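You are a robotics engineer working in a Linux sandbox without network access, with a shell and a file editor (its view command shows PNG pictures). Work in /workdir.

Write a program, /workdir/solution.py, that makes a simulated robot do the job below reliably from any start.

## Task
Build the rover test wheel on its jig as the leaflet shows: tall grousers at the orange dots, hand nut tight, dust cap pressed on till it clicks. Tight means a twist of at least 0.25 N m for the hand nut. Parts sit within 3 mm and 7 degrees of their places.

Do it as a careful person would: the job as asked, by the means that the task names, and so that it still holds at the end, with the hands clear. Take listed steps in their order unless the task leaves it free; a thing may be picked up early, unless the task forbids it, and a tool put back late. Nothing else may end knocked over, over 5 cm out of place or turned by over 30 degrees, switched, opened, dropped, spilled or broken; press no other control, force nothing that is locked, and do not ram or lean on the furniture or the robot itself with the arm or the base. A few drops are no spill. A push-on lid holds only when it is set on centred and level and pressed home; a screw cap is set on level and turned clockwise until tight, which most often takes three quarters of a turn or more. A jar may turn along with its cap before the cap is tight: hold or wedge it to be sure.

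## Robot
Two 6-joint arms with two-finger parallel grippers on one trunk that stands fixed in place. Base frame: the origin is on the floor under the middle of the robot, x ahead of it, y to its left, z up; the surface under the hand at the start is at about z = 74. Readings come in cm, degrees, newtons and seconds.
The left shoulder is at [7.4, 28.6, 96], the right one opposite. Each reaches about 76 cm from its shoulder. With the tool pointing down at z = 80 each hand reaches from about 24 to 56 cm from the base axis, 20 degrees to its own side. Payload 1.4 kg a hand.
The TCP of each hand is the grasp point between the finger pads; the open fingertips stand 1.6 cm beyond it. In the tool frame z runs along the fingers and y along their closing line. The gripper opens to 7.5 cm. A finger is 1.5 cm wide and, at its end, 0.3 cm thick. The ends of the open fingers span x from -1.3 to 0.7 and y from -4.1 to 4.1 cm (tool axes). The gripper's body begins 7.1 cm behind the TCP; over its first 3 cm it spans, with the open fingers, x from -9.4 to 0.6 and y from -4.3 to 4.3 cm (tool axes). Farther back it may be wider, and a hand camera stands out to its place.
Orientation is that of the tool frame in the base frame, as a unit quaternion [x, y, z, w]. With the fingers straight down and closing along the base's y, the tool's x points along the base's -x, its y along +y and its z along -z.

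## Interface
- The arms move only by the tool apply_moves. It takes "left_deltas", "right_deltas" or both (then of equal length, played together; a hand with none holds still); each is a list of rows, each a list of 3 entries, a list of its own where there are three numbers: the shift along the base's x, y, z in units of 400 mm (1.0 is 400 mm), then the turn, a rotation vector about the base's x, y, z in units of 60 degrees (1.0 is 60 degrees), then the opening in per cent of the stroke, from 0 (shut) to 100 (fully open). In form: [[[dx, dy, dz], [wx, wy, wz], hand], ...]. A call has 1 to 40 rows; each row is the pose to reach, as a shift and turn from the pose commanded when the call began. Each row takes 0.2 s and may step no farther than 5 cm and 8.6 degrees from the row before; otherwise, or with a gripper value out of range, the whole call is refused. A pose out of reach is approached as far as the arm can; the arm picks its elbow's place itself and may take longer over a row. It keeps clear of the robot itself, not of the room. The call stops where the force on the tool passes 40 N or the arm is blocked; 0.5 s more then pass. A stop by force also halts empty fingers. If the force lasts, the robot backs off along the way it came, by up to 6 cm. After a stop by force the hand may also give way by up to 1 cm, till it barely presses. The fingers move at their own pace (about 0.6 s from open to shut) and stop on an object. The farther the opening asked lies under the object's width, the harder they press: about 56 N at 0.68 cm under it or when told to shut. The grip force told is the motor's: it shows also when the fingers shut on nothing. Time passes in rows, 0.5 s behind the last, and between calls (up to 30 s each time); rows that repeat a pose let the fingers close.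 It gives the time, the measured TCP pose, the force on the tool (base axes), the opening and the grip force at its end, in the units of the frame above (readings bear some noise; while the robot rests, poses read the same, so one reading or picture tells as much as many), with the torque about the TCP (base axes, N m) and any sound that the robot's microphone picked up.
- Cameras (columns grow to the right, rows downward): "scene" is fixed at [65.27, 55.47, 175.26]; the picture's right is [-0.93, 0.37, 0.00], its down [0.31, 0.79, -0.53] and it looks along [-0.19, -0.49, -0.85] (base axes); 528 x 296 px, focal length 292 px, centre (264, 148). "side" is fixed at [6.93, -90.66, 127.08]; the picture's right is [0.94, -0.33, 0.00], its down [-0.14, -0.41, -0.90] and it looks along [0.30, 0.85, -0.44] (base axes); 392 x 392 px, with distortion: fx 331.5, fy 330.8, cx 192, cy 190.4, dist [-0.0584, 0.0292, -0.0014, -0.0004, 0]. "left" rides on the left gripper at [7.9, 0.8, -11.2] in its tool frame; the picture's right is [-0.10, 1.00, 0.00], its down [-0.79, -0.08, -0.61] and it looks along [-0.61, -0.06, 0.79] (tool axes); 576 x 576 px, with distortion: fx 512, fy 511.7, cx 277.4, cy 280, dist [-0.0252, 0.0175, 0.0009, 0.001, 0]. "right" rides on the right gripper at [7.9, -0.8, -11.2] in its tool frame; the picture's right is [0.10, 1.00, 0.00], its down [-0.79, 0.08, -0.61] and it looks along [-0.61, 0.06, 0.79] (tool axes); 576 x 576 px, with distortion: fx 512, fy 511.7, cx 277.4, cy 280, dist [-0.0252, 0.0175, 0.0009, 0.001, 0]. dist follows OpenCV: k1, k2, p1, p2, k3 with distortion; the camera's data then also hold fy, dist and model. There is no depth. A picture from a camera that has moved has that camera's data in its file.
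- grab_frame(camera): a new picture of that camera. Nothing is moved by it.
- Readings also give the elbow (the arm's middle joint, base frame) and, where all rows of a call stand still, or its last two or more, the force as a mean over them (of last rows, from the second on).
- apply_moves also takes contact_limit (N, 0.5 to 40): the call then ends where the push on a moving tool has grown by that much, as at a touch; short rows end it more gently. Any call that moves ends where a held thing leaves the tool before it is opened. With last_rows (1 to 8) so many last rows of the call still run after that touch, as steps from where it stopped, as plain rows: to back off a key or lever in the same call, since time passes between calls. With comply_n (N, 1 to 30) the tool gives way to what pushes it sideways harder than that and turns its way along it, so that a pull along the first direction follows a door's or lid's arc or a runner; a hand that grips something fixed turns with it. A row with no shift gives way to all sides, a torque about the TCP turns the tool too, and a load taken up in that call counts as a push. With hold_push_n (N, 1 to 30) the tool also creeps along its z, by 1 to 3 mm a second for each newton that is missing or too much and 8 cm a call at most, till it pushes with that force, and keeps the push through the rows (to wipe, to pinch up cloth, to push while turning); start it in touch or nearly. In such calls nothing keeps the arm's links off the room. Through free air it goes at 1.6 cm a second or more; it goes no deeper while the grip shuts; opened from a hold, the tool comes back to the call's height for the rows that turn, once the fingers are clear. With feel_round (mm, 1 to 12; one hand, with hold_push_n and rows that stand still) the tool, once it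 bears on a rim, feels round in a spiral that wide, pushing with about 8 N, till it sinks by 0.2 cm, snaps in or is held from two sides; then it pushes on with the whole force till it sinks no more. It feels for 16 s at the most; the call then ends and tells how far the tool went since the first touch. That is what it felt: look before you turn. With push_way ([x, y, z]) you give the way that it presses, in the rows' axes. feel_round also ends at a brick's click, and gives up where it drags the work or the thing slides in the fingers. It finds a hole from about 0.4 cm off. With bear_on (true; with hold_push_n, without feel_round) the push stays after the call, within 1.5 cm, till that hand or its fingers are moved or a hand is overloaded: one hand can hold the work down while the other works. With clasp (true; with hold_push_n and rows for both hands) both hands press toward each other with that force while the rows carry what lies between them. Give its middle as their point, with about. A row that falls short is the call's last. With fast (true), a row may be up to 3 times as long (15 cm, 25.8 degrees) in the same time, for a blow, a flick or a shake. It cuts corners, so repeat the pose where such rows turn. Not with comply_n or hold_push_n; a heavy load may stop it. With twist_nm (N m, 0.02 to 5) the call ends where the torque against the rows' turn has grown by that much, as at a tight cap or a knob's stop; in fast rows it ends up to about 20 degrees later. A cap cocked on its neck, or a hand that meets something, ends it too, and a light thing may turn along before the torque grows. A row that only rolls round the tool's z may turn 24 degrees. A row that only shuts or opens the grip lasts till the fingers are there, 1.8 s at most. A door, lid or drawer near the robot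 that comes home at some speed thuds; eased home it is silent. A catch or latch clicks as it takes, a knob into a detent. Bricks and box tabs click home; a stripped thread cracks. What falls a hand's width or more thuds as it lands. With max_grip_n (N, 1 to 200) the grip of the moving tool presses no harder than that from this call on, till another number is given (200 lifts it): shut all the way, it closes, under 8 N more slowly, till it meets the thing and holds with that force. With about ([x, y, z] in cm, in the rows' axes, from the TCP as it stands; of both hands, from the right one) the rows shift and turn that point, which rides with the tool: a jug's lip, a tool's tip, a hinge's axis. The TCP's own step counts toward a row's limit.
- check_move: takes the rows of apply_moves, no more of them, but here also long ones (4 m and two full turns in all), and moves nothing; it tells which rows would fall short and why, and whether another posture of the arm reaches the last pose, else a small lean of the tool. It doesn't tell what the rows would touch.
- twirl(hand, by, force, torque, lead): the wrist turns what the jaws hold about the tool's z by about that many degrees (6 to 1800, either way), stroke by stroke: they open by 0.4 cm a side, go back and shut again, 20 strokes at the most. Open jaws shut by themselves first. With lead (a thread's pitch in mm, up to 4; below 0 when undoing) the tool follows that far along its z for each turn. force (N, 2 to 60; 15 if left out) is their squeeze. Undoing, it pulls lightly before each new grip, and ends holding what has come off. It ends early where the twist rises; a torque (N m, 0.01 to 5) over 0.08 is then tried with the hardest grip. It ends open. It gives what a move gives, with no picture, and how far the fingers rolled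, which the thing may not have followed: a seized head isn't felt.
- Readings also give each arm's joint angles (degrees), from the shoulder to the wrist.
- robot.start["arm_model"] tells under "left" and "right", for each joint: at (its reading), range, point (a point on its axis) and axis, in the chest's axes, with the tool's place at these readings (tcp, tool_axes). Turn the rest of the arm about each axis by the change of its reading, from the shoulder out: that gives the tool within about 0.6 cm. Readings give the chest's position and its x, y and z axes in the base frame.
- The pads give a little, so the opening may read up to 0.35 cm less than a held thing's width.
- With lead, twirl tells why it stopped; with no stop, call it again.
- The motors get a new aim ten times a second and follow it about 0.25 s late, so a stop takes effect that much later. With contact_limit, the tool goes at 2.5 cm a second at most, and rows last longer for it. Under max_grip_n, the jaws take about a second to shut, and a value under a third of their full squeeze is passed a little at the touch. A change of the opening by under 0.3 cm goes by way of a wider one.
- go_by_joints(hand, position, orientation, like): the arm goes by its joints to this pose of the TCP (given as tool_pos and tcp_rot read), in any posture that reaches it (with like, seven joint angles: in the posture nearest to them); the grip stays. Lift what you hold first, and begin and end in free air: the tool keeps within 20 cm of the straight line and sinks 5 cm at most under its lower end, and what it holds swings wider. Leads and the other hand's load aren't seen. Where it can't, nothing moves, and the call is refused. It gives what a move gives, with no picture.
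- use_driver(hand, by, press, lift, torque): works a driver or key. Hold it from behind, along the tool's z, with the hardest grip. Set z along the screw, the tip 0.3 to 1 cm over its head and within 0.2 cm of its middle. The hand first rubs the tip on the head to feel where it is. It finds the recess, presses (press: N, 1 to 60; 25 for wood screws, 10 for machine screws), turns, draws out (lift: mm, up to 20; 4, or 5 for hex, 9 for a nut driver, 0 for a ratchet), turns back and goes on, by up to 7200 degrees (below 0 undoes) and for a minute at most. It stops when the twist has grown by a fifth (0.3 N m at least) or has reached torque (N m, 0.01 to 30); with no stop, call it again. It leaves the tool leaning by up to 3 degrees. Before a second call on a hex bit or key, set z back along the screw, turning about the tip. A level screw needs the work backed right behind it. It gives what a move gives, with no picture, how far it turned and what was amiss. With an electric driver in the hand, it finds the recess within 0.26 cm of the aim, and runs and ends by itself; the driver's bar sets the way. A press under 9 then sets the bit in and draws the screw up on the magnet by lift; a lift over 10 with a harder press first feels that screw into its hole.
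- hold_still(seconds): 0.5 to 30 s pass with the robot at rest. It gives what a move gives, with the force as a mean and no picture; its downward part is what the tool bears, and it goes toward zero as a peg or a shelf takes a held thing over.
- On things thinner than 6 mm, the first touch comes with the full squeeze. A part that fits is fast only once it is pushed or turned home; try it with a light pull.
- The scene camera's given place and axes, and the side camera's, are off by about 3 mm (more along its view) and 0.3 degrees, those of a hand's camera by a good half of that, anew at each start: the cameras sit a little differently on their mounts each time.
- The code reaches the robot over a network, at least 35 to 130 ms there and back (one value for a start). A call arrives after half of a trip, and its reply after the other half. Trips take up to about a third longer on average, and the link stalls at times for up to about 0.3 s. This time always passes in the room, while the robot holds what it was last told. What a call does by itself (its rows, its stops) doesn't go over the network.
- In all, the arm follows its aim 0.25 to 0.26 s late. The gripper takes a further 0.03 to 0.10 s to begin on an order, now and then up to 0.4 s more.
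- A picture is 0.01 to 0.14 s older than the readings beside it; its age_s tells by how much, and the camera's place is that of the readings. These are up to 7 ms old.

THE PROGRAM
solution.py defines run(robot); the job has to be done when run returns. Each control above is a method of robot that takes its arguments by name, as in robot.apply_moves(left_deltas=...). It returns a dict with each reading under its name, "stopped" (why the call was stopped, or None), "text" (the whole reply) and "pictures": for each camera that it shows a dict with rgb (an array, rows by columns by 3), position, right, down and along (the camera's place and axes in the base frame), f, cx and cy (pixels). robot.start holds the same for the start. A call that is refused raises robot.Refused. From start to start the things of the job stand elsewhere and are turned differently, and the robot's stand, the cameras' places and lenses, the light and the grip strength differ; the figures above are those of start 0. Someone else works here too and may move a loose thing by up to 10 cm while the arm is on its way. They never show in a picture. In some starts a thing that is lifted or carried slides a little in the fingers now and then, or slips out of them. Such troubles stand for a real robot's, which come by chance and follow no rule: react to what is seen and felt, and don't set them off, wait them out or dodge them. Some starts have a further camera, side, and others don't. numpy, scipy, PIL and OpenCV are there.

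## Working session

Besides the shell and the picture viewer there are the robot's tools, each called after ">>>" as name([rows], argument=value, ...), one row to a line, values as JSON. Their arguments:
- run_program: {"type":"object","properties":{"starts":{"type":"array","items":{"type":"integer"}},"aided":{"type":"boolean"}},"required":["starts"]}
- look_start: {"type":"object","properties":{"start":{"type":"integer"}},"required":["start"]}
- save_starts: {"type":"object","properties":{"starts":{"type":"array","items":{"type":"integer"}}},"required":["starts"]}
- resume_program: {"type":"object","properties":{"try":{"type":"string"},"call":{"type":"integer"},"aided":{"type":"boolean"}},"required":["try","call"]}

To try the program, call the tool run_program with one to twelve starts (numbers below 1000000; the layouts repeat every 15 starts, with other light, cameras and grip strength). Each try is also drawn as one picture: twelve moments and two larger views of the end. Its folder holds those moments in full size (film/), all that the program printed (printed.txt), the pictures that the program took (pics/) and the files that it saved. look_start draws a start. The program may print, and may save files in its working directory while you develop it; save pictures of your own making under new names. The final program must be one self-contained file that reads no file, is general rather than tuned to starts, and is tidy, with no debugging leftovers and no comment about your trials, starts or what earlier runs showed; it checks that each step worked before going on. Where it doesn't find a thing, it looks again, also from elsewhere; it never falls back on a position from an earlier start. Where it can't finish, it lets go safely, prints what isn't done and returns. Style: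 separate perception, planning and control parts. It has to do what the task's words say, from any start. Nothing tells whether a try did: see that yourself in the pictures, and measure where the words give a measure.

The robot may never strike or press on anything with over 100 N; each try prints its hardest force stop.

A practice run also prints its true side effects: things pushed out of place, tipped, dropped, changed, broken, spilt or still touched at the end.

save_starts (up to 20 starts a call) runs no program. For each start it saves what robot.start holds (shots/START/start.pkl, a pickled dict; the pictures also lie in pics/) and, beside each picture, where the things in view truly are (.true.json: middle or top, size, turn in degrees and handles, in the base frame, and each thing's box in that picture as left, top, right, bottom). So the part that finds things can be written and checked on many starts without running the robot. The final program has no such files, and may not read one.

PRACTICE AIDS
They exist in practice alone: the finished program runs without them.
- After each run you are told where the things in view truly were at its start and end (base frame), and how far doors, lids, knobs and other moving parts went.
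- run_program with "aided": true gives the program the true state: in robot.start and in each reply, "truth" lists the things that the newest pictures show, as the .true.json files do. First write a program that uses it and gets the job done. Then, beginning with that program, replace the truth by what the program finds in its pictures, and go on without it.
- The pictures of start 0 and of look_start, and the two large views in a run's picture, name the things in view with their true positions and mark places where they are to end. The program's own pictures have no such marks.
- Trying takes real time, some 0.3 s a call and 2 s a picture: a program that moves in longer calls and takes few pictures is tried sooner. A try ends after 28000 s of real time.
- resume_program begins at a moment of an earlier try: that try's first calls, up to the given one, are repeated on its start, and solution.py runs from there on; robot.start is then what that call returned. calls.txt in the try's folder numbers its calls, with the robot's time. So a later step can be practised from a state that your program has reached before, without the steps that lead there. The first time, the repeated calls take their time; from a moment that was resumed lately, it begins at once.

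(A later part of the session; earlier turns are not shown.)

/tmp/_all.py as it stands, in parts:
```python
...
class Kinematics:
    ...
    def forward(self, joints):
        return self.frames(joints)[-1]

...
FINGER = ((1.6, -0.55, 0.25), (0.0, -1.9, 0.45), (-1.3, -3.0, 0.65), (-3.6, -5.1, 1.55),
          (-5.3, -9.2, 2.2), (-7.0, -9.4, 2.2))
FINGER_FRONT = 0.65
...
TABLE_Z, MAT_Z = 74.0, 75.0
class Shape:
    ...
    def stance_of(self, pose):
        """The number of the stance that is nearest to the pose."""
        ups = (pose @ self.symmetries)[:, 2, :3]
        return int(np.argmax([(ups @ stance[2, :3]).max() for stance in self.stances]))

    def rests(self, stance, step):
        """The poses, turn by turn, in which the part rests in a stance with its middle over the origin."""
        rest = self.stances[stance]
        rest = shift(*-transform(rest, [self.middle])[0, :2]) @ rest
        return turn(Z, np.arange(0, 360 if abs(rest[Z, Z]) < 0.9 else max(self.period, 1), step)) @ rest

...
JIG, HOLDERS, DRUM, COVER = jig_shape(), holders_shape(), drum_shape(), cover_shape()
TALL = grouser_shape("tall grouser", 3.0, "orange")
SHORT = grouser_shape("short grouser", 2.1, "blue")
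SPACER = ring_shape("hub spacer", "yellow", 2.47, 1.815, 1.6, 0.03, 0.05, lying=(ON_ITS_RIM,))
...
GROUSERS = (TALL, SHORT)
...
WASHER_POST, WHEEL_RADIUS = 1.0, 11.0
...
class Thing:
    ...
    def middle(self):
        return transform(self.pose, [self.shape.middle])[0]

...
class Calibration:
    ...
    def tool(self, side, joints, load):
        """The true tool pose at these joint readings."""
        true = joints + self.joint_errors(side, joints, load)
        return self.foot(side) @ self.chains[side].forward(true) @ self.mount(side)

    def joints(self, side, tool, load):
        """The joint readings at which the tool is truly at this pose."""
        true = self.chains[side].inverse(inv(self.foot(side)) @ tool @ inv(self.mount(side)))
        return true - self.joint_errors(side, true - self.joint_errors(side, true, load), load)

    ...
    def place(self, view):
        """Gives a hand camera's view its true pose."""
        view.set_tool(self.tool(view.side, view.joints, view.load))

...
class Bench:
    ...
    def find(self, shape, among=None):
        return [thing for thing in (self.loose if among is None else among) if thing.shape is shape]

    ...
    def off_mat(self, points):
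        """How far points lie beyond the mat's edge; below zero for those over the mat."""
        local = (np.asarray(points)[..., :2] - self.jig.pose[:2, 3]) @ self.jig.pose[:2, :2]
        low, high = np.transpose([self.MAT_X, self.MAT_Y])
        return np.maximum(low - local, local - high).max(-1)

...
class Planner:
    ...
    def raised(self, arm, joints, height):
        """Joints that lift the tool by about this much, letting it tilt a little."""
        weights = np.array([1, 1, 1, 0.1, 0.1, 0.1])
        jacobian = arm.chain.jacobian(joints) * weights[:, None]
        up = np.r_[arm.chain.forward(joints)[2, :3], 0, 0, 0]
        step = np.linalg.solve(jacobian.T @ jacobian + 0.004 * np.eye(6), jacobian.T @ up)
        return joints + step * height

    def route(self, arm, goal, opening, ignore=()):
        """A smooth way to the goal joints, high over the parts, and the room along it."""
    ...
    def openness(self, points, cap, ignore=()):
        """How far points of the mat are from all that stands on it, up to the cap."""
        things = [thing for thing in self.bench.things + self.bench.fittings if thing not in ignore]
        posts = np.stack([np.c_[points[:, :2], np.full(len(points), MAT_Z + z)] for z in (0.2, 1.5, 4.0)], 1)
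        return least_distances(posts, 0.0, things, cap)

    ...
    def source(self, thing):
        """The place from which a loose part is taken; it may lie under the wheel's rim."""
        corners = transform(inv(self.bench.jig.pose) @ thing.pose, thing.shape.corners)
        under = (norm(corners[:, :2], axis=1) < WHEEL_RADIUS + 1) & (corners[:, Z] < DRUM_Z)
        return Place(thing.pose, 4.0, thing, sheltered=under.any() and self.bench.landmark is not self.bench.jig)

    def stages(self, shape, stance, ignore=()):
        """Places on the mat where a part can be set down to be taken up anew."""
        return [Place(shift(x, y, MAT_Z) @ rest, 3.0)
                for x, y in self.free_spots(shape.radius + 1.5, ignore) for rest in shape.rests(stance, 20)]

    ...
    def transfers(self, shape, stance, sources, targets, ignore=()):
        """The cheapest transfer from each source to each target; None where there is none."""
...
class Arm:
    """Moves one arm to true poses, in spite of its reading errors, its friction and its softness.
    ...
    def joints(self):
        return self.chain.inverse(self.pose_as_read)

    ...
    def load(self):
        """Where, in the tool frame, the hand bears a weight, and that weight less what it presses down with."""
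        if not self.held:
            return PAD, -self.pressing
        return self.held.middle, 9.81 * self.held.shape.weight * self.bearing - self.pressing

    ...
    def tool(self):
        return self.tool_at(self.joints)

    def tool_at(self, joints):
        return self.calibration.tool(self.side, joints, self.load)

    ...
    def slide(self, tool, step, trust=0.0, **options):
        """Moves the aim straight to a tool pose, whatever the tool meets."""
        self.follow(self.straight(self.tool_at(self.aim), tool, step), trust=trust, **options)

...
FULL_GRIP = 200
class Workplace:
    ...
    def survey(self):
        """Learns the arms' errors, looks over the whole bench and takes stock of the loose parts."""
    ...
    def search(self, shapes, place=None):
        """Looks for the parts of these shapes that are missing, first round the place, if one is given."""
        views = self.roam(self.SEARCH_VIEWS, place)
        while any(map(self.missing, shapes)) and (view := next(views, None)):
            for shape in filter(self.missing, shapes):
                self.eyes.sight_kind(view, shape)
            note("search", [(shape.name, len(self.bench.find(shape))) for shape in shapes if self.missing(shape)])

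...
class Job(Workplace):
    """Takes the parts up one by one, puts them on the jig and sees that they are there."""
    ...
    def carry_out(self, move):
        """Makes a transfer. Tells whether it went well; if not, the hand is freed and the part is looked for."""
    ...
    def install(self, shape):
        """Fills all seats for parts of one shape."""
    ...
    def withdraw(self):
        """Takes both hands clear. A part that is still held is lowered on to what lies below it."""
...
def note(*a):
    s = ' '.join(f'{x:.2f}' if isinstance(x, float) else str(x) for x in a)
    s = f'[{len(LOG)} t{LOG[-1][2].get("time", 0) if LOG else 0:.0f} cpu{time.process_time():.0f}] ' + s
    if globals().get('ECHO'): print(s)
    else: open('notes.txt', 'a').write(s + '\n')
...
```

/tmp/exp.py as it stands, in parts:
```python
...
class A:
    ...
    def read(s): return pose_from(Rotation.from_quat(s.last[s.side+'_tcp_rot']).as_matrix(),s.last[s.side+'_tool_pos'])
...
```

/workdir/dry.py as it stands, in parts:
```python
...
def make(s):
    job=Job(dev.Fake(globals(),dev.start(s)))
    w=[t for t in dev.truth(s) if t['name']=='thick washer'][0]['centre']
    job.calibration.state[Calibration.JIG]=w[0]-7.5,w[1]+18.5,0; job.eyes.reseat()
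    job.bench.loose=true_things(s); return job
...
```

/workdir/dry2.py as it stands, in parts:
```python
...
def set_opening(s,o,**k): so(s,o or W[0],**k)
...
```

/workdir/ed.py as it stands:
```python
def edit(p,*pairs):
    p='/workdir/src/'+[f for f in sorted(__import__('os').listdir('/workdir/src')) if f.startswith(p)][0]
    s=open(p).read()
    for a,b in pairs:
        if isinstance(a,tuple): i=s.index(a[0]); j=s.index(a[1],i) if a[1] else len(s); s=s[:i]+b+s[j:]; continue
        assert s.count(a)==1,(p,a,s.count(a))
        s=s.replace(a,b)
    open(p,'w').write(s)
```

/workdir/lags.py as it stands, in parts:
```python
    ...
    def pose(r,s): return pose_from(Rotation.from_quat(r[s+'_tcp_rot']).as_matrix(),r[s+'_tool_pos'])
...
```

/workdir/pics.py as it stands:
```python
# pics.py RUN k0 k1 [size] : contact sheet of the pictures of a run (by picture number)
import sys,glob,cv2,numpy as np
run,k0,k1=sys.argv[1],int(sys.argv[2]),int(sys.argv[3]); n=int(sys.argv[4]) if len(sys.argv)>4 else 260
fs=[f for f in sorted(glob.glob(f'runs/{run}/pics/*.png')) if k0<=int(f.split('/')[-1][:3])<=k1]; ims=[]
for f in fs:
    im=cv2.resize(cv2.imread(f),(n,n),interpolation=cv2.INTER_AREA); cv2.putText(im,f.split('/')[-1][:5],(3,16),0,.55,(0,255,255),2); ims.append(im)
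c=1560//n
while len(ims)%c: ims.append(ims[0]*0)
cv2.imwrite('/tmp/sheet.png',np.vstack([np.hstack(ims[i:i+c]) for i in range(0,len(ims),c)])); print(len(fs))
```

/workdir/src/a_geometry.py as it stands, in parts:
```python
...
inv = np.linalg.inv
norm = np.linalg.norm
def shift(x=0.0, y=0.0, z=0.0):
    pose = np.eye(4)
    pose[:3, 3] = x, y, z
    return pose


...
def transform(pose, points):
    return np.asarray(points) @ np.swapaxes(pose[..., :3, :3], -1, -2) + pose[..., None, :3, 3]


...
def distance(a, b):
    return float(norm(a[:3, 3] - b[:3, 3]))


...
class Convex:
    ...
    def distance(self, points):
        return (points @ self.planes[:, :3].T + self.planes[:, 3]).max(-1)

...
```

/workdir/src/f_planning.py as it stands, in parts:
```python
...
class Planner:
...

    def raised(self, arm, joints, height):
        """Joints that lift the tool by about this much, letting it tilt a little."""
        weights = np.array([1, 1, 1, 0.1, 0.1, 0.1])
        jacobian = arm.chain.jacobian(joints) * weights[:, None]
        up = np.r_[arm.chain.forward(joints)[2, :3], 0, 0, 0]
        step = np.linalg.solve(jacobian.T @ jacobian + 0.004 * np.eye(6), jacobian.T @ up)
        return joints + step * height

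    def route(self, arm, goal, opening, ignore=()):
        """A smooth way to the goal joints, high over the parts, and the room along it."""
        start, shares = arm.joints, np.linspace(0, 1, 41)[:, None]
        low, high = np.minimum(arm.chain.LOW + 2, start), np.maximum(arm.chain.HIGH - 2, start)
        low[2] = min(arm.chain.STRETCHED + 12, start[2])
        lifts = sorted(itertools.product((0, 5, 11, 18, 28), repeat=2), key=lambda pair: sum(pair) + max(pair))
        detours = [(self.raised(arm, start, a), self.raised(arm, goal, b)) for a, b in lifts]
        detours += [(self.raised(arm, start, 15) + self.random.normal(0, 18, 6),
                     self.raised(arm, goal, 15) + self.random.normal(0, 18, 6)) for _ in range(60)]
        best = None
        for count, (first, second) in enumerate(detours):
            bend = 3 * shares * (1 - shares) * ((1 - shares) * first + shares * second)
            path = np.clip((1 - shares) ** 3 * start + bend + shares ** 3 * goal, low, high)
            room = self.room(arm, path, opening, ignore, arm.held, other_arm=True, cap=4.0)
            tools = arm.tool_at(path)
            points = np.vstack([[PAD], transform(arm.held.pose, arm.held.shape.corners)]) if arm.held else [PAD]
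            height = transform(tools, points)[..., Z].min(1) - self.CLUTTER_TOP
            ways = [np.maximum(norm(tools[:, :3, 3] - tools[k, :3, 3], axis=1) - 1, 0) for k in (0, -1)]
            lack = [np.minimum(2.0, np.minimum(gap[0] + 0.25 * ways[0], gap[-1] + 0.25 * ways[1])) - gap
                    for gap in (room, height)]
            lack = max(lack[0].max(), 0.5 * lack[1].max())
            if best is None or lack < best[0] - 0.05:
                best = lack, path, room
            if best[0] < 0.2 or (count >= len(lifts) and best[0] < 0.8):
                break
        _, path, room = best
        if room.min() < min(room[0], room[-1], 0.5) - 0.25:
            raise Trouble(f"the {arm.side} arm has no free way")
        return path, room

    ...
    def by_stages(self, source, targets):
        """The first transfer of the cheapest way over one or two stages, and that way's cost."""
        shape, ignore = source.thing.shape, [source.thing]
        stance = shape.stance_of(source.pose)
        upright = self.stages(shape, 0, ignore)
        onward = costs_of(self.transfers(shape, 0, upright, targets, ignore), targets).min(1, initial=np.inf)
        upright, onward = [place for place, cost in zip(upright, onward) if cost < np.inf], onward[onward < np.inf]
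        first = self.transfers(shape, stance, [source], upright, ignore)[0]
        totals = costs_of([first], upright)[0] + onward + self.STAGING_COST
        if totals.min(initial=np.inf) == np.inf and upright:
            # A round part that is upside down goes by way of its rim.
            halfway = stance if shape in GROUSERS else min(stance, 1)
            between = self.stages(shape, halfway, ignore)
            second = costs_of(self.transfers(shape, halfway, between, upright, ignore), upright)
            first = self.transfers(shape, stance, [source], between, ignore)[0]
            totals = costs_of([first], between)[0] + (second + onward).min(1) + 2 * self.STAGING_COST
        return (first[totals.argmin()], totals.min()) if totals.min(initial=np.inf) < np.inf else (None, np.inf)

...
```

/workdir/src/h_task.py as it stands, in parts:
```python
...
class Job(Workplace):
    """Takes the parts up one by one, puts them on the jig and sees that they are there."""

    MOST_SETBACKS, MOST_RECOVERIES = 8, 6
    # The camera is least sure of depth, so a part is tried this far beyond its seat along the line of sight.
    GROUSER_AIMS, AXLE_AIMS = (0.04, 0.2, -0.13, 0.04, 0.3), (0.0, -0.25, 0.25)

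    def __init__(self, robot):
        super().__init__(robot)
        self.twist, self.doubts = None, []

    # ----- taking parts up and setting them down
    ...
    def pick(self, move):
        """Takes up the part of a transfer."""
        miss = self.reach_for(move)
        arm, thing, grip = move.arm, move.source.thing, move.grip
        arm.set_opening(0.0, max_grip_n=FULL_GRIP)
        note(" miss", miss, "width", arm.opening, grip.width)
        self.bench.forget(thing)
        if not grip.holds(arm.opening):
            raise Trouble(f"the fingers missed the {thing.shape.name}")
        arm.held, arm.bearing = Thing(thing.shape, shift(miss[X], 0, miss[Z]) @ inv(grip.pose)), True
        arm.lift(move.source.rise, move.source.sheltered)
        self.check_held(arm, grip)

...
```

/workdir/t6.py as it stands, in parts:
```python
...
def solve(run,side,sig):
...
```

View /tmp/s143.png

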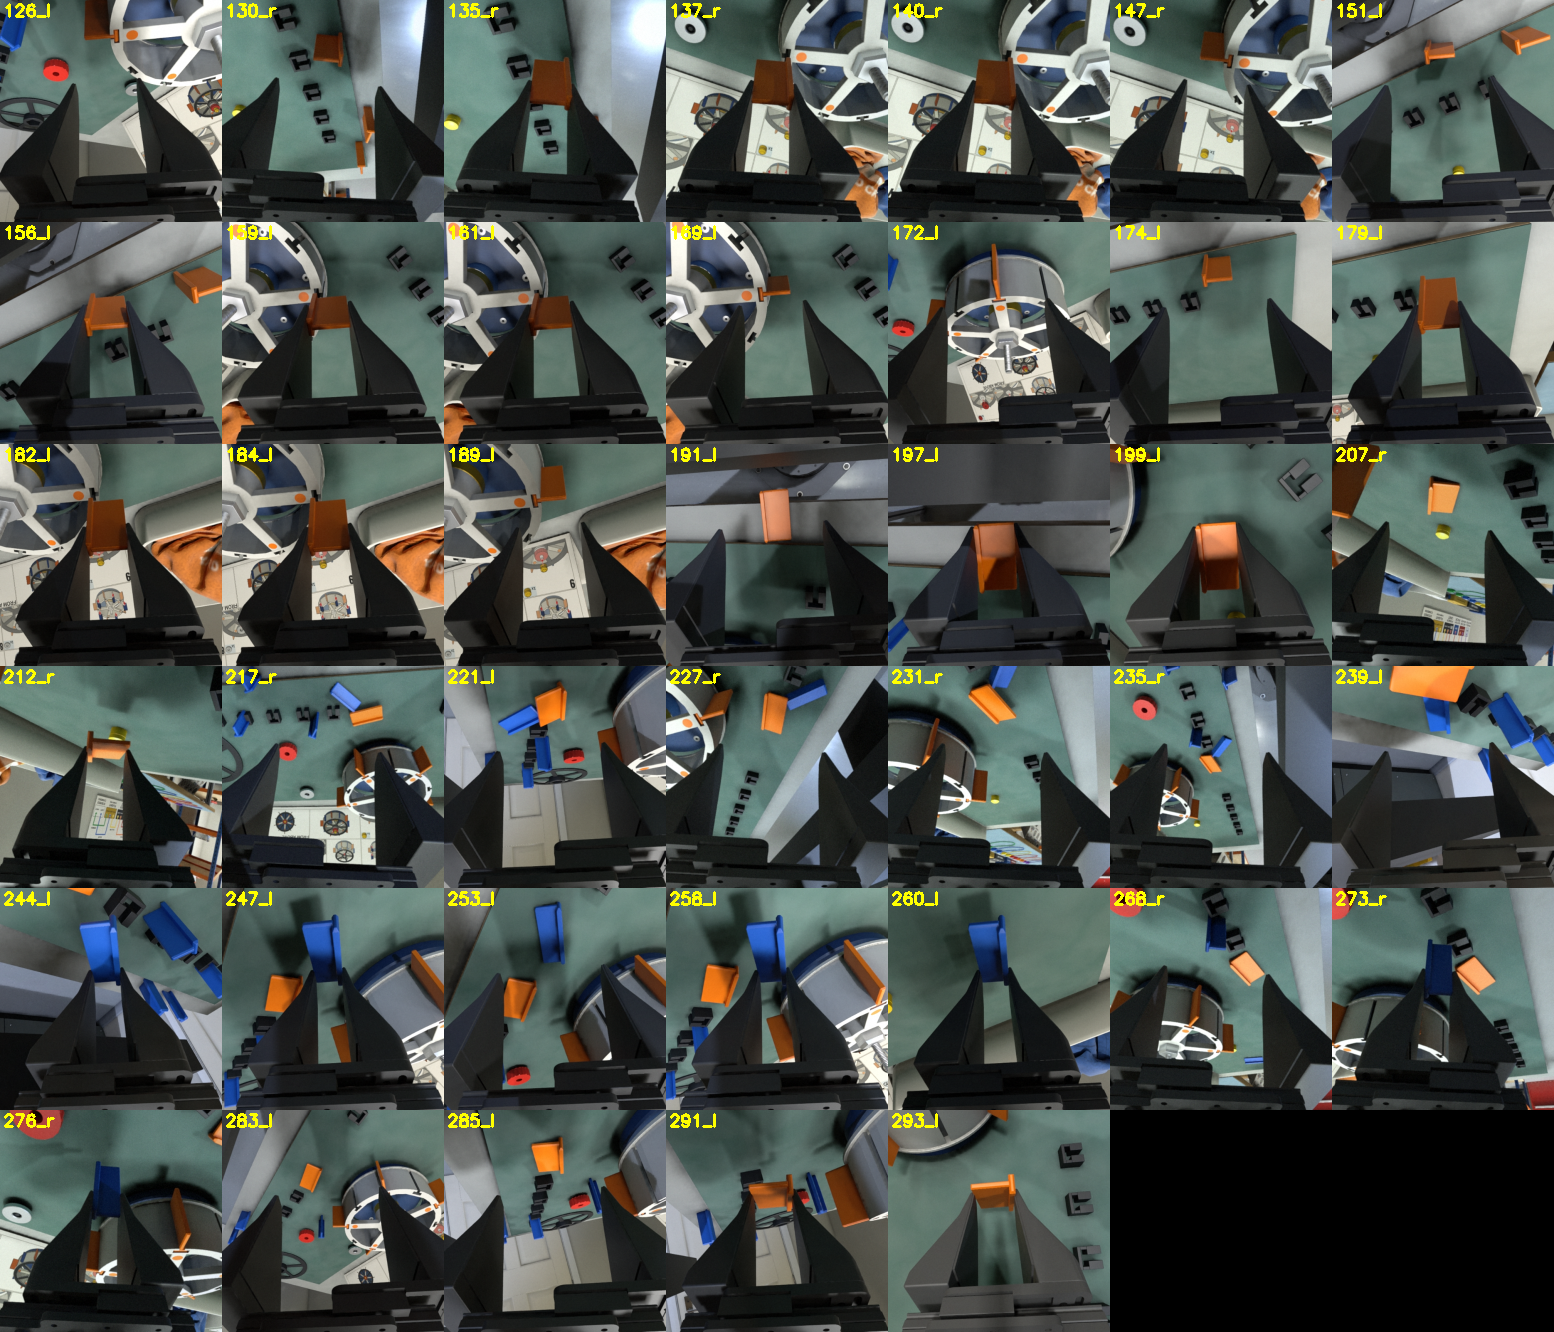

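```bash
cd /workdir && python pics.py 028_start136 233 368 260 && grep -n "" runs/028_start136/calls.txt | sed -n '205,325p' | awk '{printf "%s:%s%s ", $2, substr($4,1,1), ""}' | cut -c1-1200
```

```text
35
429.9:g 434.2:a 434.3:g 436.9:a 437.0:g 439.6:a 442.0:a 444.4:a 446.9:a 448.7:a 450.1:a 451.1:a 452.3:a 452.3:g 456.4:a 456.5:g 458.4:a 461.9:a 462.9:a 464.1:a 464.2:g 468.8:a 468.9:g 471.5:a 471.6:g 473.6:a 474.9:a 475.9:a 477.1:a 477.2:g 482.1:a 486.1:a 486.2:g 487.8:a 491.5:a 492.5:a 493.8:a 493.8:g 500.7:a 500.8:g 503.4:a 503.4:g 506.0:a 507.8:a 508.6:a 511.4:a 511.5:g 514.0:a 514.1:g 516.7:a 518.5:a 519.4:a 522.1:a 522.2:g 524.8:a 524.9:g 527.5:a 529.4:a 530.8:a 531.8:a 533.0:a 533.1:g 539.0:a 544.8:a 544.8:g 547.1:a 550.8:a 551.8:a 553.0:a 553.1:g 558.0:a 558.0:g 560.9:a 560.9:g 563.5:a 565.9:a 568.3:a 570.8:a 572.5:a 573.4:a 576.0:a 576.1:g 578.7:a 578.8:g 581.4:a 583.2:a 584.6:a 586.0:a 587.3:a 587.4:g 593.9:a 597.7:a 597.8:g 599.5:a 605.1:a 606.1:a 607.3:a 607.4:g 611.2:a 611.3:g 614.4:a 615.4:a 616.4:a 617.6:a 622.1:a 627.9:a 628.0:g 629.5:a 633.5:a 634.5:a 635.7:a 635.8:g 640.1:a 641.1:a 642.3:a 646.1:a 646.2:g 651.0:a 651.0:g 655.0:a 655.0:g 
```

View /tmp/sheet.png

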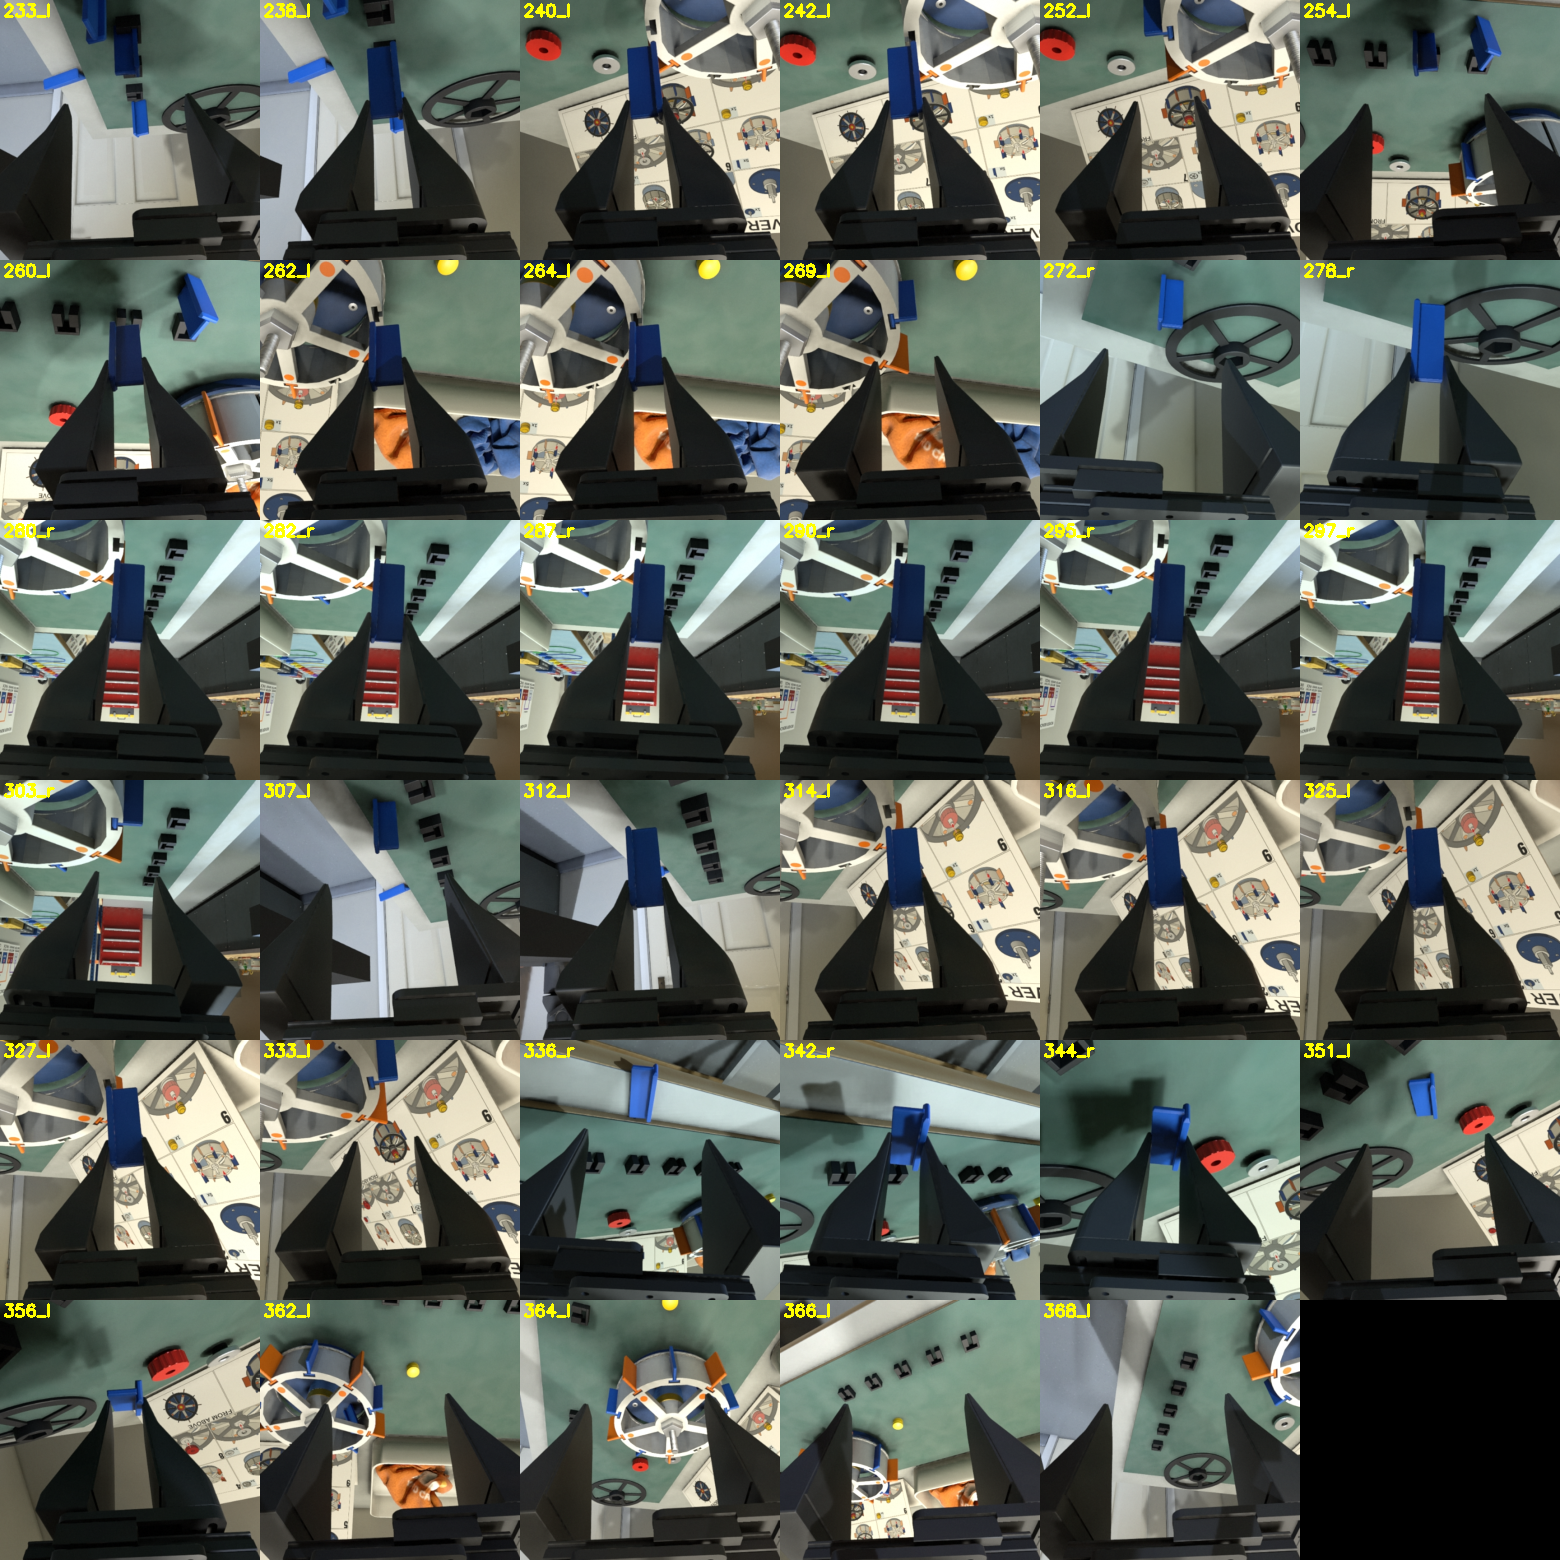

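```bash
cd /workdir && cat > slips.py <<'E'
import glob,re,collections
C=collections.Counter(); out=[]
for f in sorted(glob.glob('runs/*/notes.txt')):
    run=f.split('/')[1]
    if int(run[:3])<14: continue
    L=open(f).read().split('\n'); cur=None
    for i,l in enumerate(L):
        m=re.search(r'pick (\w+) (.*?) \[\s*(\S+)\s+(\S+)\s+(\S+?)\s*\] change.*(seat|stage)',l)
        if m:
            z=float(m[5]); cur=(m[2] if 'grouser' not in m[2] else 'grouser '+('upright' if z>76.65 else 'lying'),m[6]); pl=l; done=False
        if cur and ' miss ' in l: C[cur]+=1; ml=l
        if cur and not done and ('left the tool' in l or 'has slipped' in l) and 'TROUBLE' in l:
            done=True; k=int(l[1:].split()[0])-int(ml[1:].split()[0]); out.append(f"{run} {cur} +{k} {ml.split('width')[1]} {l.split('TROUBLE')[1][:70]}")
print(*out,sep='\n'); print(dict(C))
E
python slips.py | cut -c1-600
```

```text
014_start2 ('hand nut', 'seat') +76  3.89 3.93  the right arm was stopped: stopped in row 19 (right hand): the held t
014_start4 ('hand nut', 'seat') +3  3.86 3.93  the right arm was stopped: stopped in row 1 (right hand): the held th
014_start4 ('hand nut', 'seat') +66  3.80 3.93  the right arm was stopped: stopped in row 16 (right hand): the held t
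015_start9 ('wheel drum', 'seat') +3  1.39 1.40  the left arm was stopped: stopped in row 9 (left hand): the held thin
015_start9 ('wheel drum', 'seat') +3  1.39 1.40  the left arm was stopped: stopped in row 1 (left hand): the held thin
018_start24 ('grouser lying', 'stage') +2  1.95 2.10  the short grouser has slipped out of the fingers
021_start31 ('grouser lying', 'stage') +2  1.94 2.10  the short grouser has slipped out of the fingers
021_start31 ('wheel cover', 'seat') +3  4.62 4.76  the right arm was stopped: stopped in row 7 (right hand): the held th
021_start38 ('hub spacer', 'seat') +3  4.88 4.92  the left arm was stopped: stopped in row 8 (left hand): the held thin
021_start38 ('hand nut', 'seat') +3  3.86 3.93  the right arm was stopped: stopped in row 8 (right hand): the held th
023_start2 ('hand nut', 'seat') +2  3.88 3.93  the hand nut has slipped out of the fingers
026_start114 ('grouser lying', 'stage') +2  1.95 2.10  the short grouser has slipped out of the fingers
027_start47 ('grouser lying', 'stage') +2  2.88 3.00  the tall grouser has slipped out of the fingers
027_start47 ('grouser lying', 'stage') +2  2.86 3.00  the tall grouser has slipped out of the fingers
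027_start50 ('grouser lying', 'stage') +2  1.95 2.10  the short grouser has slipped out of the fingers
{('hub spacer', 'seat'): 84, ('wheel drum', 'seat'): 74, ('grouser upright', 'seat'): 604, ('wheel cover', 'seat'): 57, ('washer', 'seat'): 77, ('hand nut', 'seat'): 88, ('dust cap', 'seat'): 90, ('grouser lying', 'stage'): 106, ('grouser upright', 'stage'): 16, ('hand nut', 'stage'): 7, ('dust cap', 'stage'): 3, ('hub spacer', 'stage'): 1}
```

```bash
cd /workdir && sed -n '/^# A finger, level by level/,/^def hand_/p' src/b_robot.py | head -24; grep -n "^PAD\|FINGER_FRONT *=" src/*.py; cat > slips2.py <<'E'
import glob,re,pickle,numpy as np
from scipy.spatial.transform import Rotation as R
np.set_printoptions(precision=2,suppress=True,linewidth=170); rows=[]
for f in sorted(glob.glob('runs/*/notes.txt')):
    run=f.split('/')[1]
    if int(run[:3])<18: continue
    try: st,log=pickle.load(open(f'runs/{run}/log.pkl','rb'))
    except Exception: continue
    L=open(f).read().split('\n')
    for i,l in enumerate(L):
        m=re.search(r'pick (\w+) (\w+) grouser \[\s*(\S+)\s+(\S+)\s+(\S+?)\s*\] change.*stage',l)
        if not m or float(m[5])>76.65: continue
        nxt=[]
        for x in L[i+1:i+14]:
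            if ' pick ' in x or 'set down' in x: break
            nxt.append(x)
        ms=[x for x in nxt if ' miss ' in x]
        if not ms: continue
        w,w0=map(float,ms[0].split('width')[1].split())
        if w0<1: continue
        k=int(ms[0][1:].split()[0]); q=log[k-1][2][m[1]+'_tcp_rot']; M=R.from_quat(q).as_matrix()
        lean=np.degrees(np.arcsin(M[2,0])); miss=np.array(re.search(r'miss \[(.*?)\]',ms[0])[1].split(),float)
        held=[np.array(re.search(r'\[([^\[]*)\]$',x)[1].split(),float) for x in nxt if ' held 0' in x or ' held 1' in x]
        tr=[x for x in nxt if 'TROUBLE' in x and 'injected' not in x]
        rows.append((lean,run,m[2],float(m[5]),round(w-w0,2),miss,held,tr[0].split('TROUBLE')[1][-28:] if tr else ''))
for r in sorted(rows,key=lambda r:r[0]):
    if r[7] or any(np.abs(h[3:]).max()>7 for h in r[6]): print(round(r[0]),*r[1:6],*r[6][:2],r[7])
print(len(rows),np.histogram([r[0] for r in rows],np.arange(-60,61,10))[0])
H=np.array([r[6][0] for r in rows if r[6] and not r[7]]); print('held mean',H.mean(0),'sd',H.std(0)); print('width',np.percentile([r[4] for r in rows if not r[7]],[5,25,50,75,95]))
E
python slips2.py | cut -c1-190
```

```text
# A finger, level by level from its tip: tool z, tool x of its slanted edge, thickness.
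FINGER = ((1.6, -0.55, 0.25), (0.0, -1.9, 0.45), (-1.3, -3.0, 0.65), (-3.6, -5.1, 1.55),
          (-5.3, -9.2, 2.2), (-7.0, -9.4, 2.2))
FINGER_FRONT = 0.65
PAD = np.array([-0.15, 0.0, 0.85])


def finger_solids(sign):
    """The finger on one side, with its pad in the plane y = 0."""
    rings = [[(x, sign * y, z) for x in (back, FINGER_FRONT) for y in (0, thickness)]
             for z, back, thickness in FINGER]
    return [Convex(a + b) for a, b in zip(rings, rings[1:])]


def balls(a, b, radius):
    """A row of spheres (x, y, z, radius) from a to b."""
    count = 1 + math.ceil(norm(np.subtract(b, a)) / max(1.3 * radius, 0.5))
    return np.c_[np.linspace(a, b, count), np.full(count, radius)]


def finger_balls():
    levels = np.array(FINGER)[::-1]
    rows = []
    for z in (1.45, 0.9, 0.3, -0.4, -1.3, -2.3, -3.4, -4.7, -6.1):
src/b_robot.py:85:FINGER_FRONT = 0.65
src/b_robot.py:86:PAD = np.array([-0.15, 0.0, 0.85])
-47 027_start46 short 75.48 -1.83 [ 0.46  0.01 -0.11] ers missed the short grouser
-46 027_start50 short 75.48 -0.15 [0.32 0.1  0.  ] s slipped out of the fingers
-44 027_start52 short 75.49 -1.83 [ 0.51  0.28 -0.31] ers missed the short grouser
-39 027_start52 short 75.51 -1.83 [ 0.08 -0.52  0.1 ] ers missed the short grouser
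-39 027_start47 tall 75.49 -0.14 [ 0.14 -0.05  0.13] s slipped out of the fingers
-38 027_start46 short 75.47 -1.83 [ 0.49 -0.08 -0.04] ers missed the short grouser
-35 027_start47 tall 76.18 -2.73 [0.85 0.26 0.06] gers missed the tall grouser
-34 027_start47 tall 75.47 -0.12 [0.07 0.14 0.2 ] s slipped out of the fingers
-32 025_start0 short 75.49 -1.83 [ 0.38 -0.19  0.14] ers missed the short grouser
-17 021_start31 short 74.43 -0.16 [ 0.1  -0.22  0.33] s slipped out of the fingers
-10 023_start4 tall 75.51 -2.71 [0.29 0.09 0.73] gers missed the tall grouser
10 026_start114 short 74.51 -0.15 [ 0.26 -0.07  0.3 ] s slipped out of the fingers
29 018_start24 short 75.47 -0.15 [-0.14 -0.02  0.28] s slipped out of the fingers
73 [ 4 20 11  1  7  7  4  9  8  2  0  0]
held mean [ 0.01  0.05  0.01  0.4  -0.03 -0.36] sd [0.02 0.11 0.13 1.22 0.75 0.86]
width [-0.15 -0.14 -0.12 -0.12 -0.1 ]
```

```bash
cd /workdir && cat >> slips2.py <<'E'
print('----')
E
sed -i 's/rows.append((lean,run,m\[2\],float(m\[5\]),round(w-w0,2),miss,held,tr\[0\].split(.TROUBLE.)\[1\]\[-28:\] if tr else ..))/rows.append((lean,run,m[2],float(m[5]),round(w-w0,2),miss,held,tr[0].split("TROUBLE")[1][-28:] if tr else "",(M@miss)[2],log[k-1][2][m[1]+"_tool_pos"][2]-log[k-2][2][m[1]+"_tool_pos"][2],log[k-2][2][m[1]+"_ft_force"][2],log[k-1][2][m[1]+"_ft_force"][2],k))/' slips2.py; cat >> slips2.py <<'E'
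for r in sorted(rows,key=lambda r:r[8]): print(f"{r[8]:.2f}/{r[9]:.2f}/{r[10]:.0f}/{r[0]:.0f}{r[2][0]}"+('*'+r[7].split()[1][:4] if r[7] else ''),end='  ')
E
python slips2.py | sed -n '/----/,$p'; sed -n '/def shove/,/def pick/p' src/h_task.py
```

```text
----
-0.74/-0.10/4/-10t*miss  -0.69/0.30/3/-35t*miss  -0.54/-0.04/6/28s  -0.47/-0.22/6/15s  -0.42/-0.18/3/27s  -0.40/-0.17/4/30s  -0.39/-0.04/10/-17s*slip  -0.38/-0.19/4/30s  -0.37/0.41/6/-32s*miss  -0.36/-0.12/8/18s  -0.36/-0.04/3/-4s  -0.35/-0.01/6/-37s  -0.35/-0.16/14/-16s  -0.35/-0.11/3/-47s  -0.35/-0.17/12/-17s  -0.35/-0.22/10/-16s  -0.34/-0.19/9/19s  -0.34/-0.11/4/-43s  -0.32/-0.13/6/10s  -0.32/-0.17/5/-38s  -0.31/-0.12/6/10s  -0.31/-0.06/7/10s  -0.31/-0.09/4/-37s  -0.30/-0.17/6/-4s  -0.30/-0.02/4/29s*slip  -0.30/-0.08/4/-52s  -0.30/-0.11/3/-47s  -0.29/-0.05/6/21t  -0.28/-0.01/6/-19s  -0.28/-0.19/7/11s  -0.28/-0.05/5/-37s  -0.28/0.32/6/-39s*miss  -0.27/-0.16/9/19s  -0.27/-0.05/5/-12s  -0.27/0.33/2/-47s*miss  -0.26/-0.16/6/-4s  -0.26/-0.13/4/-4s  -0.26/-0.01/9/10s*slip  -0.25/-0.01/5/-46s*slip  -0.25/-0.11/3/-47s  -0.25/0.46/7/-38s*miss  -0.25/-0.05/4/30s  -0.24/-0.04/4/-4s  -0.23/0.35/4/-44s*miss  -0.23/-0.11/4/-34t*slip  -0.23/-0.10/5/-47s  -0.23/-0.19/8/19s  -0.22/0.02/6/-49t  -0.22/-0.11/3/-43s  -0.22/-0.01/3/-44s  -0.21/-0.07/5/-47s  -0.21/-0.11/2/-45t  -0.20/-0.14/3/-48t  -0.18/-0.03/3/-39t*slip  -0.17/0.02/2/-10t  -0.17/-0.13/2/-50t  -0.17/-0.15/3/-41t  -0.17/-0.10/5/-18t  -0.16/-0.04/3/-43t  -0.15/-0.16/3/-43s  -0.15/-0.13/2/-40t  -0.14/-0.08/4/-46s  -0.14/-0.05/3/-52t  -0.11/-0.07/6/18s  -0.09/-0.05/6/18s  -0.09/-0.01/3/-47t  -0.08/0.00/3/-51t  -0.08/-0.11/8/-38t  -0.02/-0.12/4/0t  -0.01/-0.02/4/21t  0.03/-0.09/1/31s  0.12/0.00/3/-30s  0.28/0.03/0/24s      def shove(self, move):
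        """Pushes the part of a transfer over the mat, and finds it again."""
        self.reach_for(move)
        arm, thing = move.arm, move.source.thing
        self.bench.forget(thing)
        arm.slide(shift(*(move.target.pose - move.source.pose)[:3, 3]) @ arm.tool_at(arm.aim), 0.5)
        note(" SHOVED", (move.target.pose - move.source.pose)[:3, 3], arm.reading("ft_force"))
        arm.lift(move.target.rise)
        self.search([thing.shape], arm.tool[:3, 3])

    def pick(self, move):
```

```bash
cd /workdir && sed -n '/    def openness/,/    def source/p' src/f_planning.py; grep -n "WHEEL_RADIUS *[,=]" src/c_parts.py | head -2; sed -n '/^SNAPS/,$p' devtail.py | head -30 | cut -c1-160
```

```text
    def openness(self, points, cap, ignore=()):
        """How far points of the mat are from all that stands on it, up to the cap."""
        things = [thing for thing in self.bench.things + self.bench.fittings if thing not in ignore]
        posts = np.stack([np.c_[points[:, :2], np.full(len(points), MAT_Z + z)] for z in (0.2, 1.5, 4.0)], 1)
        return least_distances(posts, 0.0, things, cap)

    def free_spots(self, clear, ignore=()):
        """A few places on the mat that are this far from everything."""
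        points = self.bench.chart.points[::4, ::4].reshape(-1, 2)
        points = points[self.bench.off_mat(points) < -3.5]
        room = self.openness(points, clear + 4, ignore)
        spots = []
        for wish in ((30, 0), (37, 17), (37, -17), (40, 32), (40, -32)):
            score = np.where(room > clear, room - 0.25 * norm(points - wish, axis=1), -np.inf)
            if np.isfinite(score.max()) and all(norm(points[score.argmax()] - spot) > 4 for spot in spots):
                spots.append(points[score.argmax()])
        return spots

    def source(self, thing):
189:WASHER_POST, WHEEL_RADIUS = 1.0, 11.0
SNAPS = {}
def snapshot(job):
    th = lambda t: t and (t.shape.name, t.pose.copy(), t.seat)
    c, b = job.calibration, job.bench
    SNAPS[len(LOG)] = dict(cal=(c.state.copy(), c.covariance.copy(), dict(c.seen_at)), mounted=[th(t) for t in b.mounted], loose=[th(t) for t in b.loose],
        empty={s.name: [STEPS[s].index(x) for x in v] for s, v in job.empty.items()},
        arms=[(a.command, a.aim, a.ways, a.camera, a.asked_opening, th(a.held), a.bearing) for a in job.arms])
def resumed(robot, run, call):
    start, _ = pickle.load(open(f'/workdir/runs/{run}/log.pkl', 'rb')); snap = pickle.load(open(f'/workdir/runs/{run}/snaps.pkl', 'rb'))[call]
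    now, robot.start = robot.start, start
    job = Job(robot); job.link.readings.update(now)
    S = {s.name: s for s in STEPS}; T = lambda t: t and Thing(S[t[0]], t[1].copy(), t[2])
    c, b = job.calibration, job.bench
    c.state, c.covariance, c.seen_at = snap['cal']
    b.mounted, b.loose = [T(t) for t in snap['mounted']], [T(t) for t in snap['loose']]
    job.eyes.reseat(); job.empty = {S[n]: [STEPS[S[n]][k] for k in v] for n, v in snap['empty'].items()}
    for a, v in zip(job.arms, snap['arms']):
        a.command, a.aim, a.ways, a.camera, a.asked_opening, held, a.bearing = v; a.held = T(held)
    return job
def hooked(pick):
    def call(job, move):
        snapshot(job); note('snap', len(LOG)); r = pick(job, move); snapshot(job); return r
    return call
Job.pick = hooked(Job.pick)
def run(robot):
    logged = Logged(robot)
    try: main(logged)
    except Exception: print(traceback.format_exc()[-900:]); note(traceback.format_exc())
    finally:
        if not globals().get('ECHO'): pickle.dump((logged.start, LOG), open('log.pkl', 'wb')); pickle.dump(SNAPS, open('snaps.pkl', 'wb'))
```

```bash
cd /workdir && python - <<'E'
from ed import edit
edit('f',(('''    def raised(self, arm, joints, height):''','''    def route(self'''),'''    def raised(self, arm, joints, height, back=0.0):
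        """Joints that lift the tool and draw it back by about this much, letting it tilt a little."""
        weights = np.array([1, 1, 1, 0.1, 0.1, 0.1])
        jacobian = arm.chain.jacobian(joints) * weights[:, None]
        way = np.r_[(-back, 0, height) @ arm.chain.forward(joints)[:3, :3], 0, 0, 0]
        return joints + np.linalg.solve(jacobian.T @ jacobian + 0.004 * np.eye(6), jacobian.T @ way)

    def off_axle(self, arm, joints):
        """How far from the jig's axle the held part hangs, for each row of joints."""
        middles = transform(arm.tool_at(joints), [arm.held.middle])[:, 0]
        return norm(middles[:, :2] - self.bench.jig.pose[:2, 3], axis=1)

'''),
('''        """A smooth way to the goal joints, high over the parts, and the room along it."""
''','''        """A smooth way to the goal joints, high over the parts, and the room along it.

        A part that is not bound for the wheel is carried round it, since nothing can be got out of the drum.
        """
'''),
('''        lifts = sorted(itertools.product((0, 5, 11, 18, 28), repeat=2), key=lambda pair: sum(pair) + max(pair))
        detours = [(self.raised(arm, start, a), self.raised(arm, goal, b)) for a, b in lifts]
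''','''        skirting = arm.held and arm.held.shape.colour and self.off_axle(arm, goal[None])[0] > WHEEL_RADIUS + 1
        heights, backs = (0, 5, 11, 18, 28), (0, 8, 16, 24) if skirting else (0,)
        lifts = sorted(itertools.product(heights, heights, backs), key=lambda lift: sum(lift) + max(lift))
        detours = [(self.raised(arm, start, a, back), self.raised(arm, goal, b, back)) for a, b, back in lifts]
'''),
('''            lack = max(lack[0].max(), 0.5 * lack[1].max())
''','''            lack = max(lack[0].max(), 0.5 * lack[1].max())
            if skirting:
                radii = self.off_axle(arm, path)
                lack = max(lack, min(0.15 * (min(WHEEL_RADIUS + 2, radii[0], radii[-1]) - radii.min()), 0.7))
'''),
('''        upright, onward = [place for place, cost in zip(upright, onward) if cost < np.inf], onward[onward < np.inf]
''','''        if stance and shape in GROUSERS:
            # A lying grouser gives little hold, so it is stood up near by, even if it has to be moved again.
            onward = np.minimum(onward, onward.min(initial=np.inf) + self.STAGING_COST)
            onward += [distance(place.pose, source.pose) / 12 for place in upright]
        upright, onward = [place for place, cost in zip(upright, onward) if cost < np.inf], onward[onward < np.inf]
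'''))
edit('h',('''        arm.set_opening(0.0, max_grip_n=FULL_GRIP)
        note(" miss"''','''        if grip.press and not globals().get("OLD"):
            # The lower fingertip rises as it closes in, so it is put down on the floor again just short of the part.
            arm.set_opening(grip.width + 0.5)
            arm.slide(shift(z=-grip.press) @ arm.tool_at(arm.aim), grip.press)
        arm.set_opening(0.0, max_grip_n=FULL_GRIP)
        note(" miss"'''),
('MOST_SETBACKS, MOST_RECOVERIES = 8, 6','MOST_SETBACKS, MOST_RECOVERIES = 20, 6'))
E
cat > m_lying.py <<'E'
OLD = False
def bite(arm):
    tips = transform(inv(arm.held.pose), [(FINGER_FRONT, 0, 1.6), (FINGER[0][1], 0, 1.6)])
    return (tips[:, Y] * np.sign(inv(arm.held.pose)[Y, Z])).max()
_ch = Job.check_held
def ch(job, arm, grip):
    r = _ch(job, arm, grip)
    if grip.press: note("BITE", "old" if OLD else "new", job.phase, arm.held.shape.name, bite(arm), arm.opening, grip.cost)
    return r
Job.check_held = ch
def main(robot):
    global OLD
    job = Job(robot); job.survey(); P = job.planner; rng = np.random.default_rng(int(abs(job.bench.jig.pose[0, 3]) * 1e4))
    def some(shape, thing, stance):
        moves = [m for m in P.transfers(shape, 2, [P.source(thing)], P.stages(shape, stance, [thing]), [thing])[0] if m]
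        moves = sorted(moves, key=lambda m: m.cost)
        return moves[rng.integers(max(1, len(moves) // (2 if stance else 4)))] if moves else None
    done = 0
    for _ in range(26):
        if done >= 9 or robot.t > 640: break
        lying = [t for t in job.bench.loose if t.shape in GROUSERS and t.shape.stance_of(t.pose) == 2]
        move = None
        for t in lying:
            move = move or some(t.shape, t, 0) or some(t.shape, t, 2)
        if move:
            OLD = done % 3 == 1; job.phase = "lying"; done += 1
            ok = job.carry_out(move); note("RESULT", "old" if OLD else "new", move.source.thing.shape.name, ok)
            continue
        shape = TALL if rng.random() < 0.35 else SHORT
        things = [t for t in job.bench.find(shape) if shape.stance_of(t.pose) == 0]
        things = [things[k] for k in np.argsort([-job.planner.openness(t.middle[None], 6, [t])[0] + rng.random() for t in things])]
        for t in things[:3]:
            move = move or some(shape, t, 2)
        if move:
            OLD = True; job.phase = "upright"; job.carry_out(move)
        else: note("no lay-down")
    job.withdraw()
E
cat > drytest.py <<'E'
import re
s=open('dry2.py').read(); print(s[:1800])
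E
python drytest.py
```

```text
import sys
sys.argv=['x']; exec(open('/workdir/dry.py').read().split("if __name__")[0])
ECHO=False; note=lambda *a:print(*a) if 'TROUBLE' in str(a[0]) else None
Eyes.sight_kind=lambda s,v,shape,near=None: s.bench.find(shape)
Eyes.sight_held=lambda *a:True; Eyes.sight_wheel=lambda *a:True; Eyes.sight_holders=lambda *a:None; Eyes.sight_seated=lambda *a:0.0
so=Arm.set_opening
W=[0]
def set_opening(s,o,**k): so(s,o or W[0],**k)
Arm.set_opening=set_opening
pk=Job.pick
def pick(s,m): W[0]=m.grip.width; pk(s,m)
Job.pick=pick
fo=Arm.follow; N=[0]
def follow(s,rows,opening=None,trust=1.0,**k):
    if 'twist_nm' in k:
        N[0]+=1
        if N[0]%6==0: fo(s,rows[:3]); raise Stopped('twist')
    fo(s,rows,opening,trust,**k)
Arm.follow=follow
Arm.twist=lambda s,p: (N.append(0),0.1 if N[0]%6 else .1*(len(N)%12))[1]
pr=Arm.press; S=[0]
Arm.press=lambda s,f:(pr(s,f),f>10 and s.link.sounds.append("snap"))[0]
for s in (0,1):
    job=make(s); t0=time.process_time()
    try:
        job.survey=lambda *a,**k:None; job.build(); job.withdraw(); print(job.report())
    except Trouble as e: print(e)
    print(s,job.link.robot.t,time.process_time()-t0)
```

```bash
cd /workdir && cat > dry3.py <<'E'
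exec(open('dry2.py').read().split("for s in (0,1)")[0])
go=Arm.go
def g(s,goal,path=None,*a,**k):
    if path is not None and s.held and s.held.shape in GROUSERS:
        r=JOB.planner.off_axle(s,path)
        if r[-1]>12: print('   carry',s.side,(s.tool@s.held.pose)[:2,3].round(),(s.tool_at(goal)@s.held.pose)[:2,3].round(),'least r',r.min().round(1))
    go(s,goal,path,*a,**k)
Arm.go=g
rng=np.random.default_rng(1)
for s in (0,1,4):
    JOB=job=make(s); t0=time.process_time(); job.survey=lambda *a,**k:None
    job.install(SPACER); job.install(DRUM)
    for shape in GROUSERS:
        for t in job.bench.find(shape)[1:4]:
            rest=shape.rests(2,15); x,y,_=t.middle; t.pose=shift(x-4,y,MAT_Z if job.bench.off_mat(np.array([x-4,y,0]))<-1 else TABLE_Z)@rest[rng.integers(len(rest))]
    try: job.install(TALL); job.install(SHORT); print(s,'ok',job.link.robot.t,time.process_time()-t0)
    except Trouble as e: print(s,e)
E
timeout 570 python dry3.py 2>&1 | cut -c1-120 | tail -n 45
```

```text
   carry right [33. 17.] [ 35. -27.] least r 16.2
   carry left [28. 27.] [41. 33.] least r 32.1
   carry left [42. 33.] [27. -1.] least r 15.3
TROUBLE no grip
Traceback (most recent call last):
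  File "/workdir/dry3.py", line 16, in <module>
    try: job.install(TALL); job.install(SHORT); print(s,'ok',job.link.robot.t,time.process_time()-t0)
         ~~~~~~~~~~~^^^^^^
  File "/tmp/_all.py", line 2839, in install
    self.search([shape], place)
    ~~~~~~~~~~~^^^^^^^^^^^^^^^^
  File "/tmp/_all.py", line 2384, in search
    while any(map(self.missing, shapes)) and (view := next(views, None)):
                                                      ~~~~^^^^^^^^^^^^^
  File "/tmp/_all.py", line 2356, in roam
    for arm, tool in itertools.islice(self.lookout.tour(place), count):
                                      ^^^^^^^^^^^^^^^^^
AttributeError: 'NoneType' object has no attribute 'tour'
```

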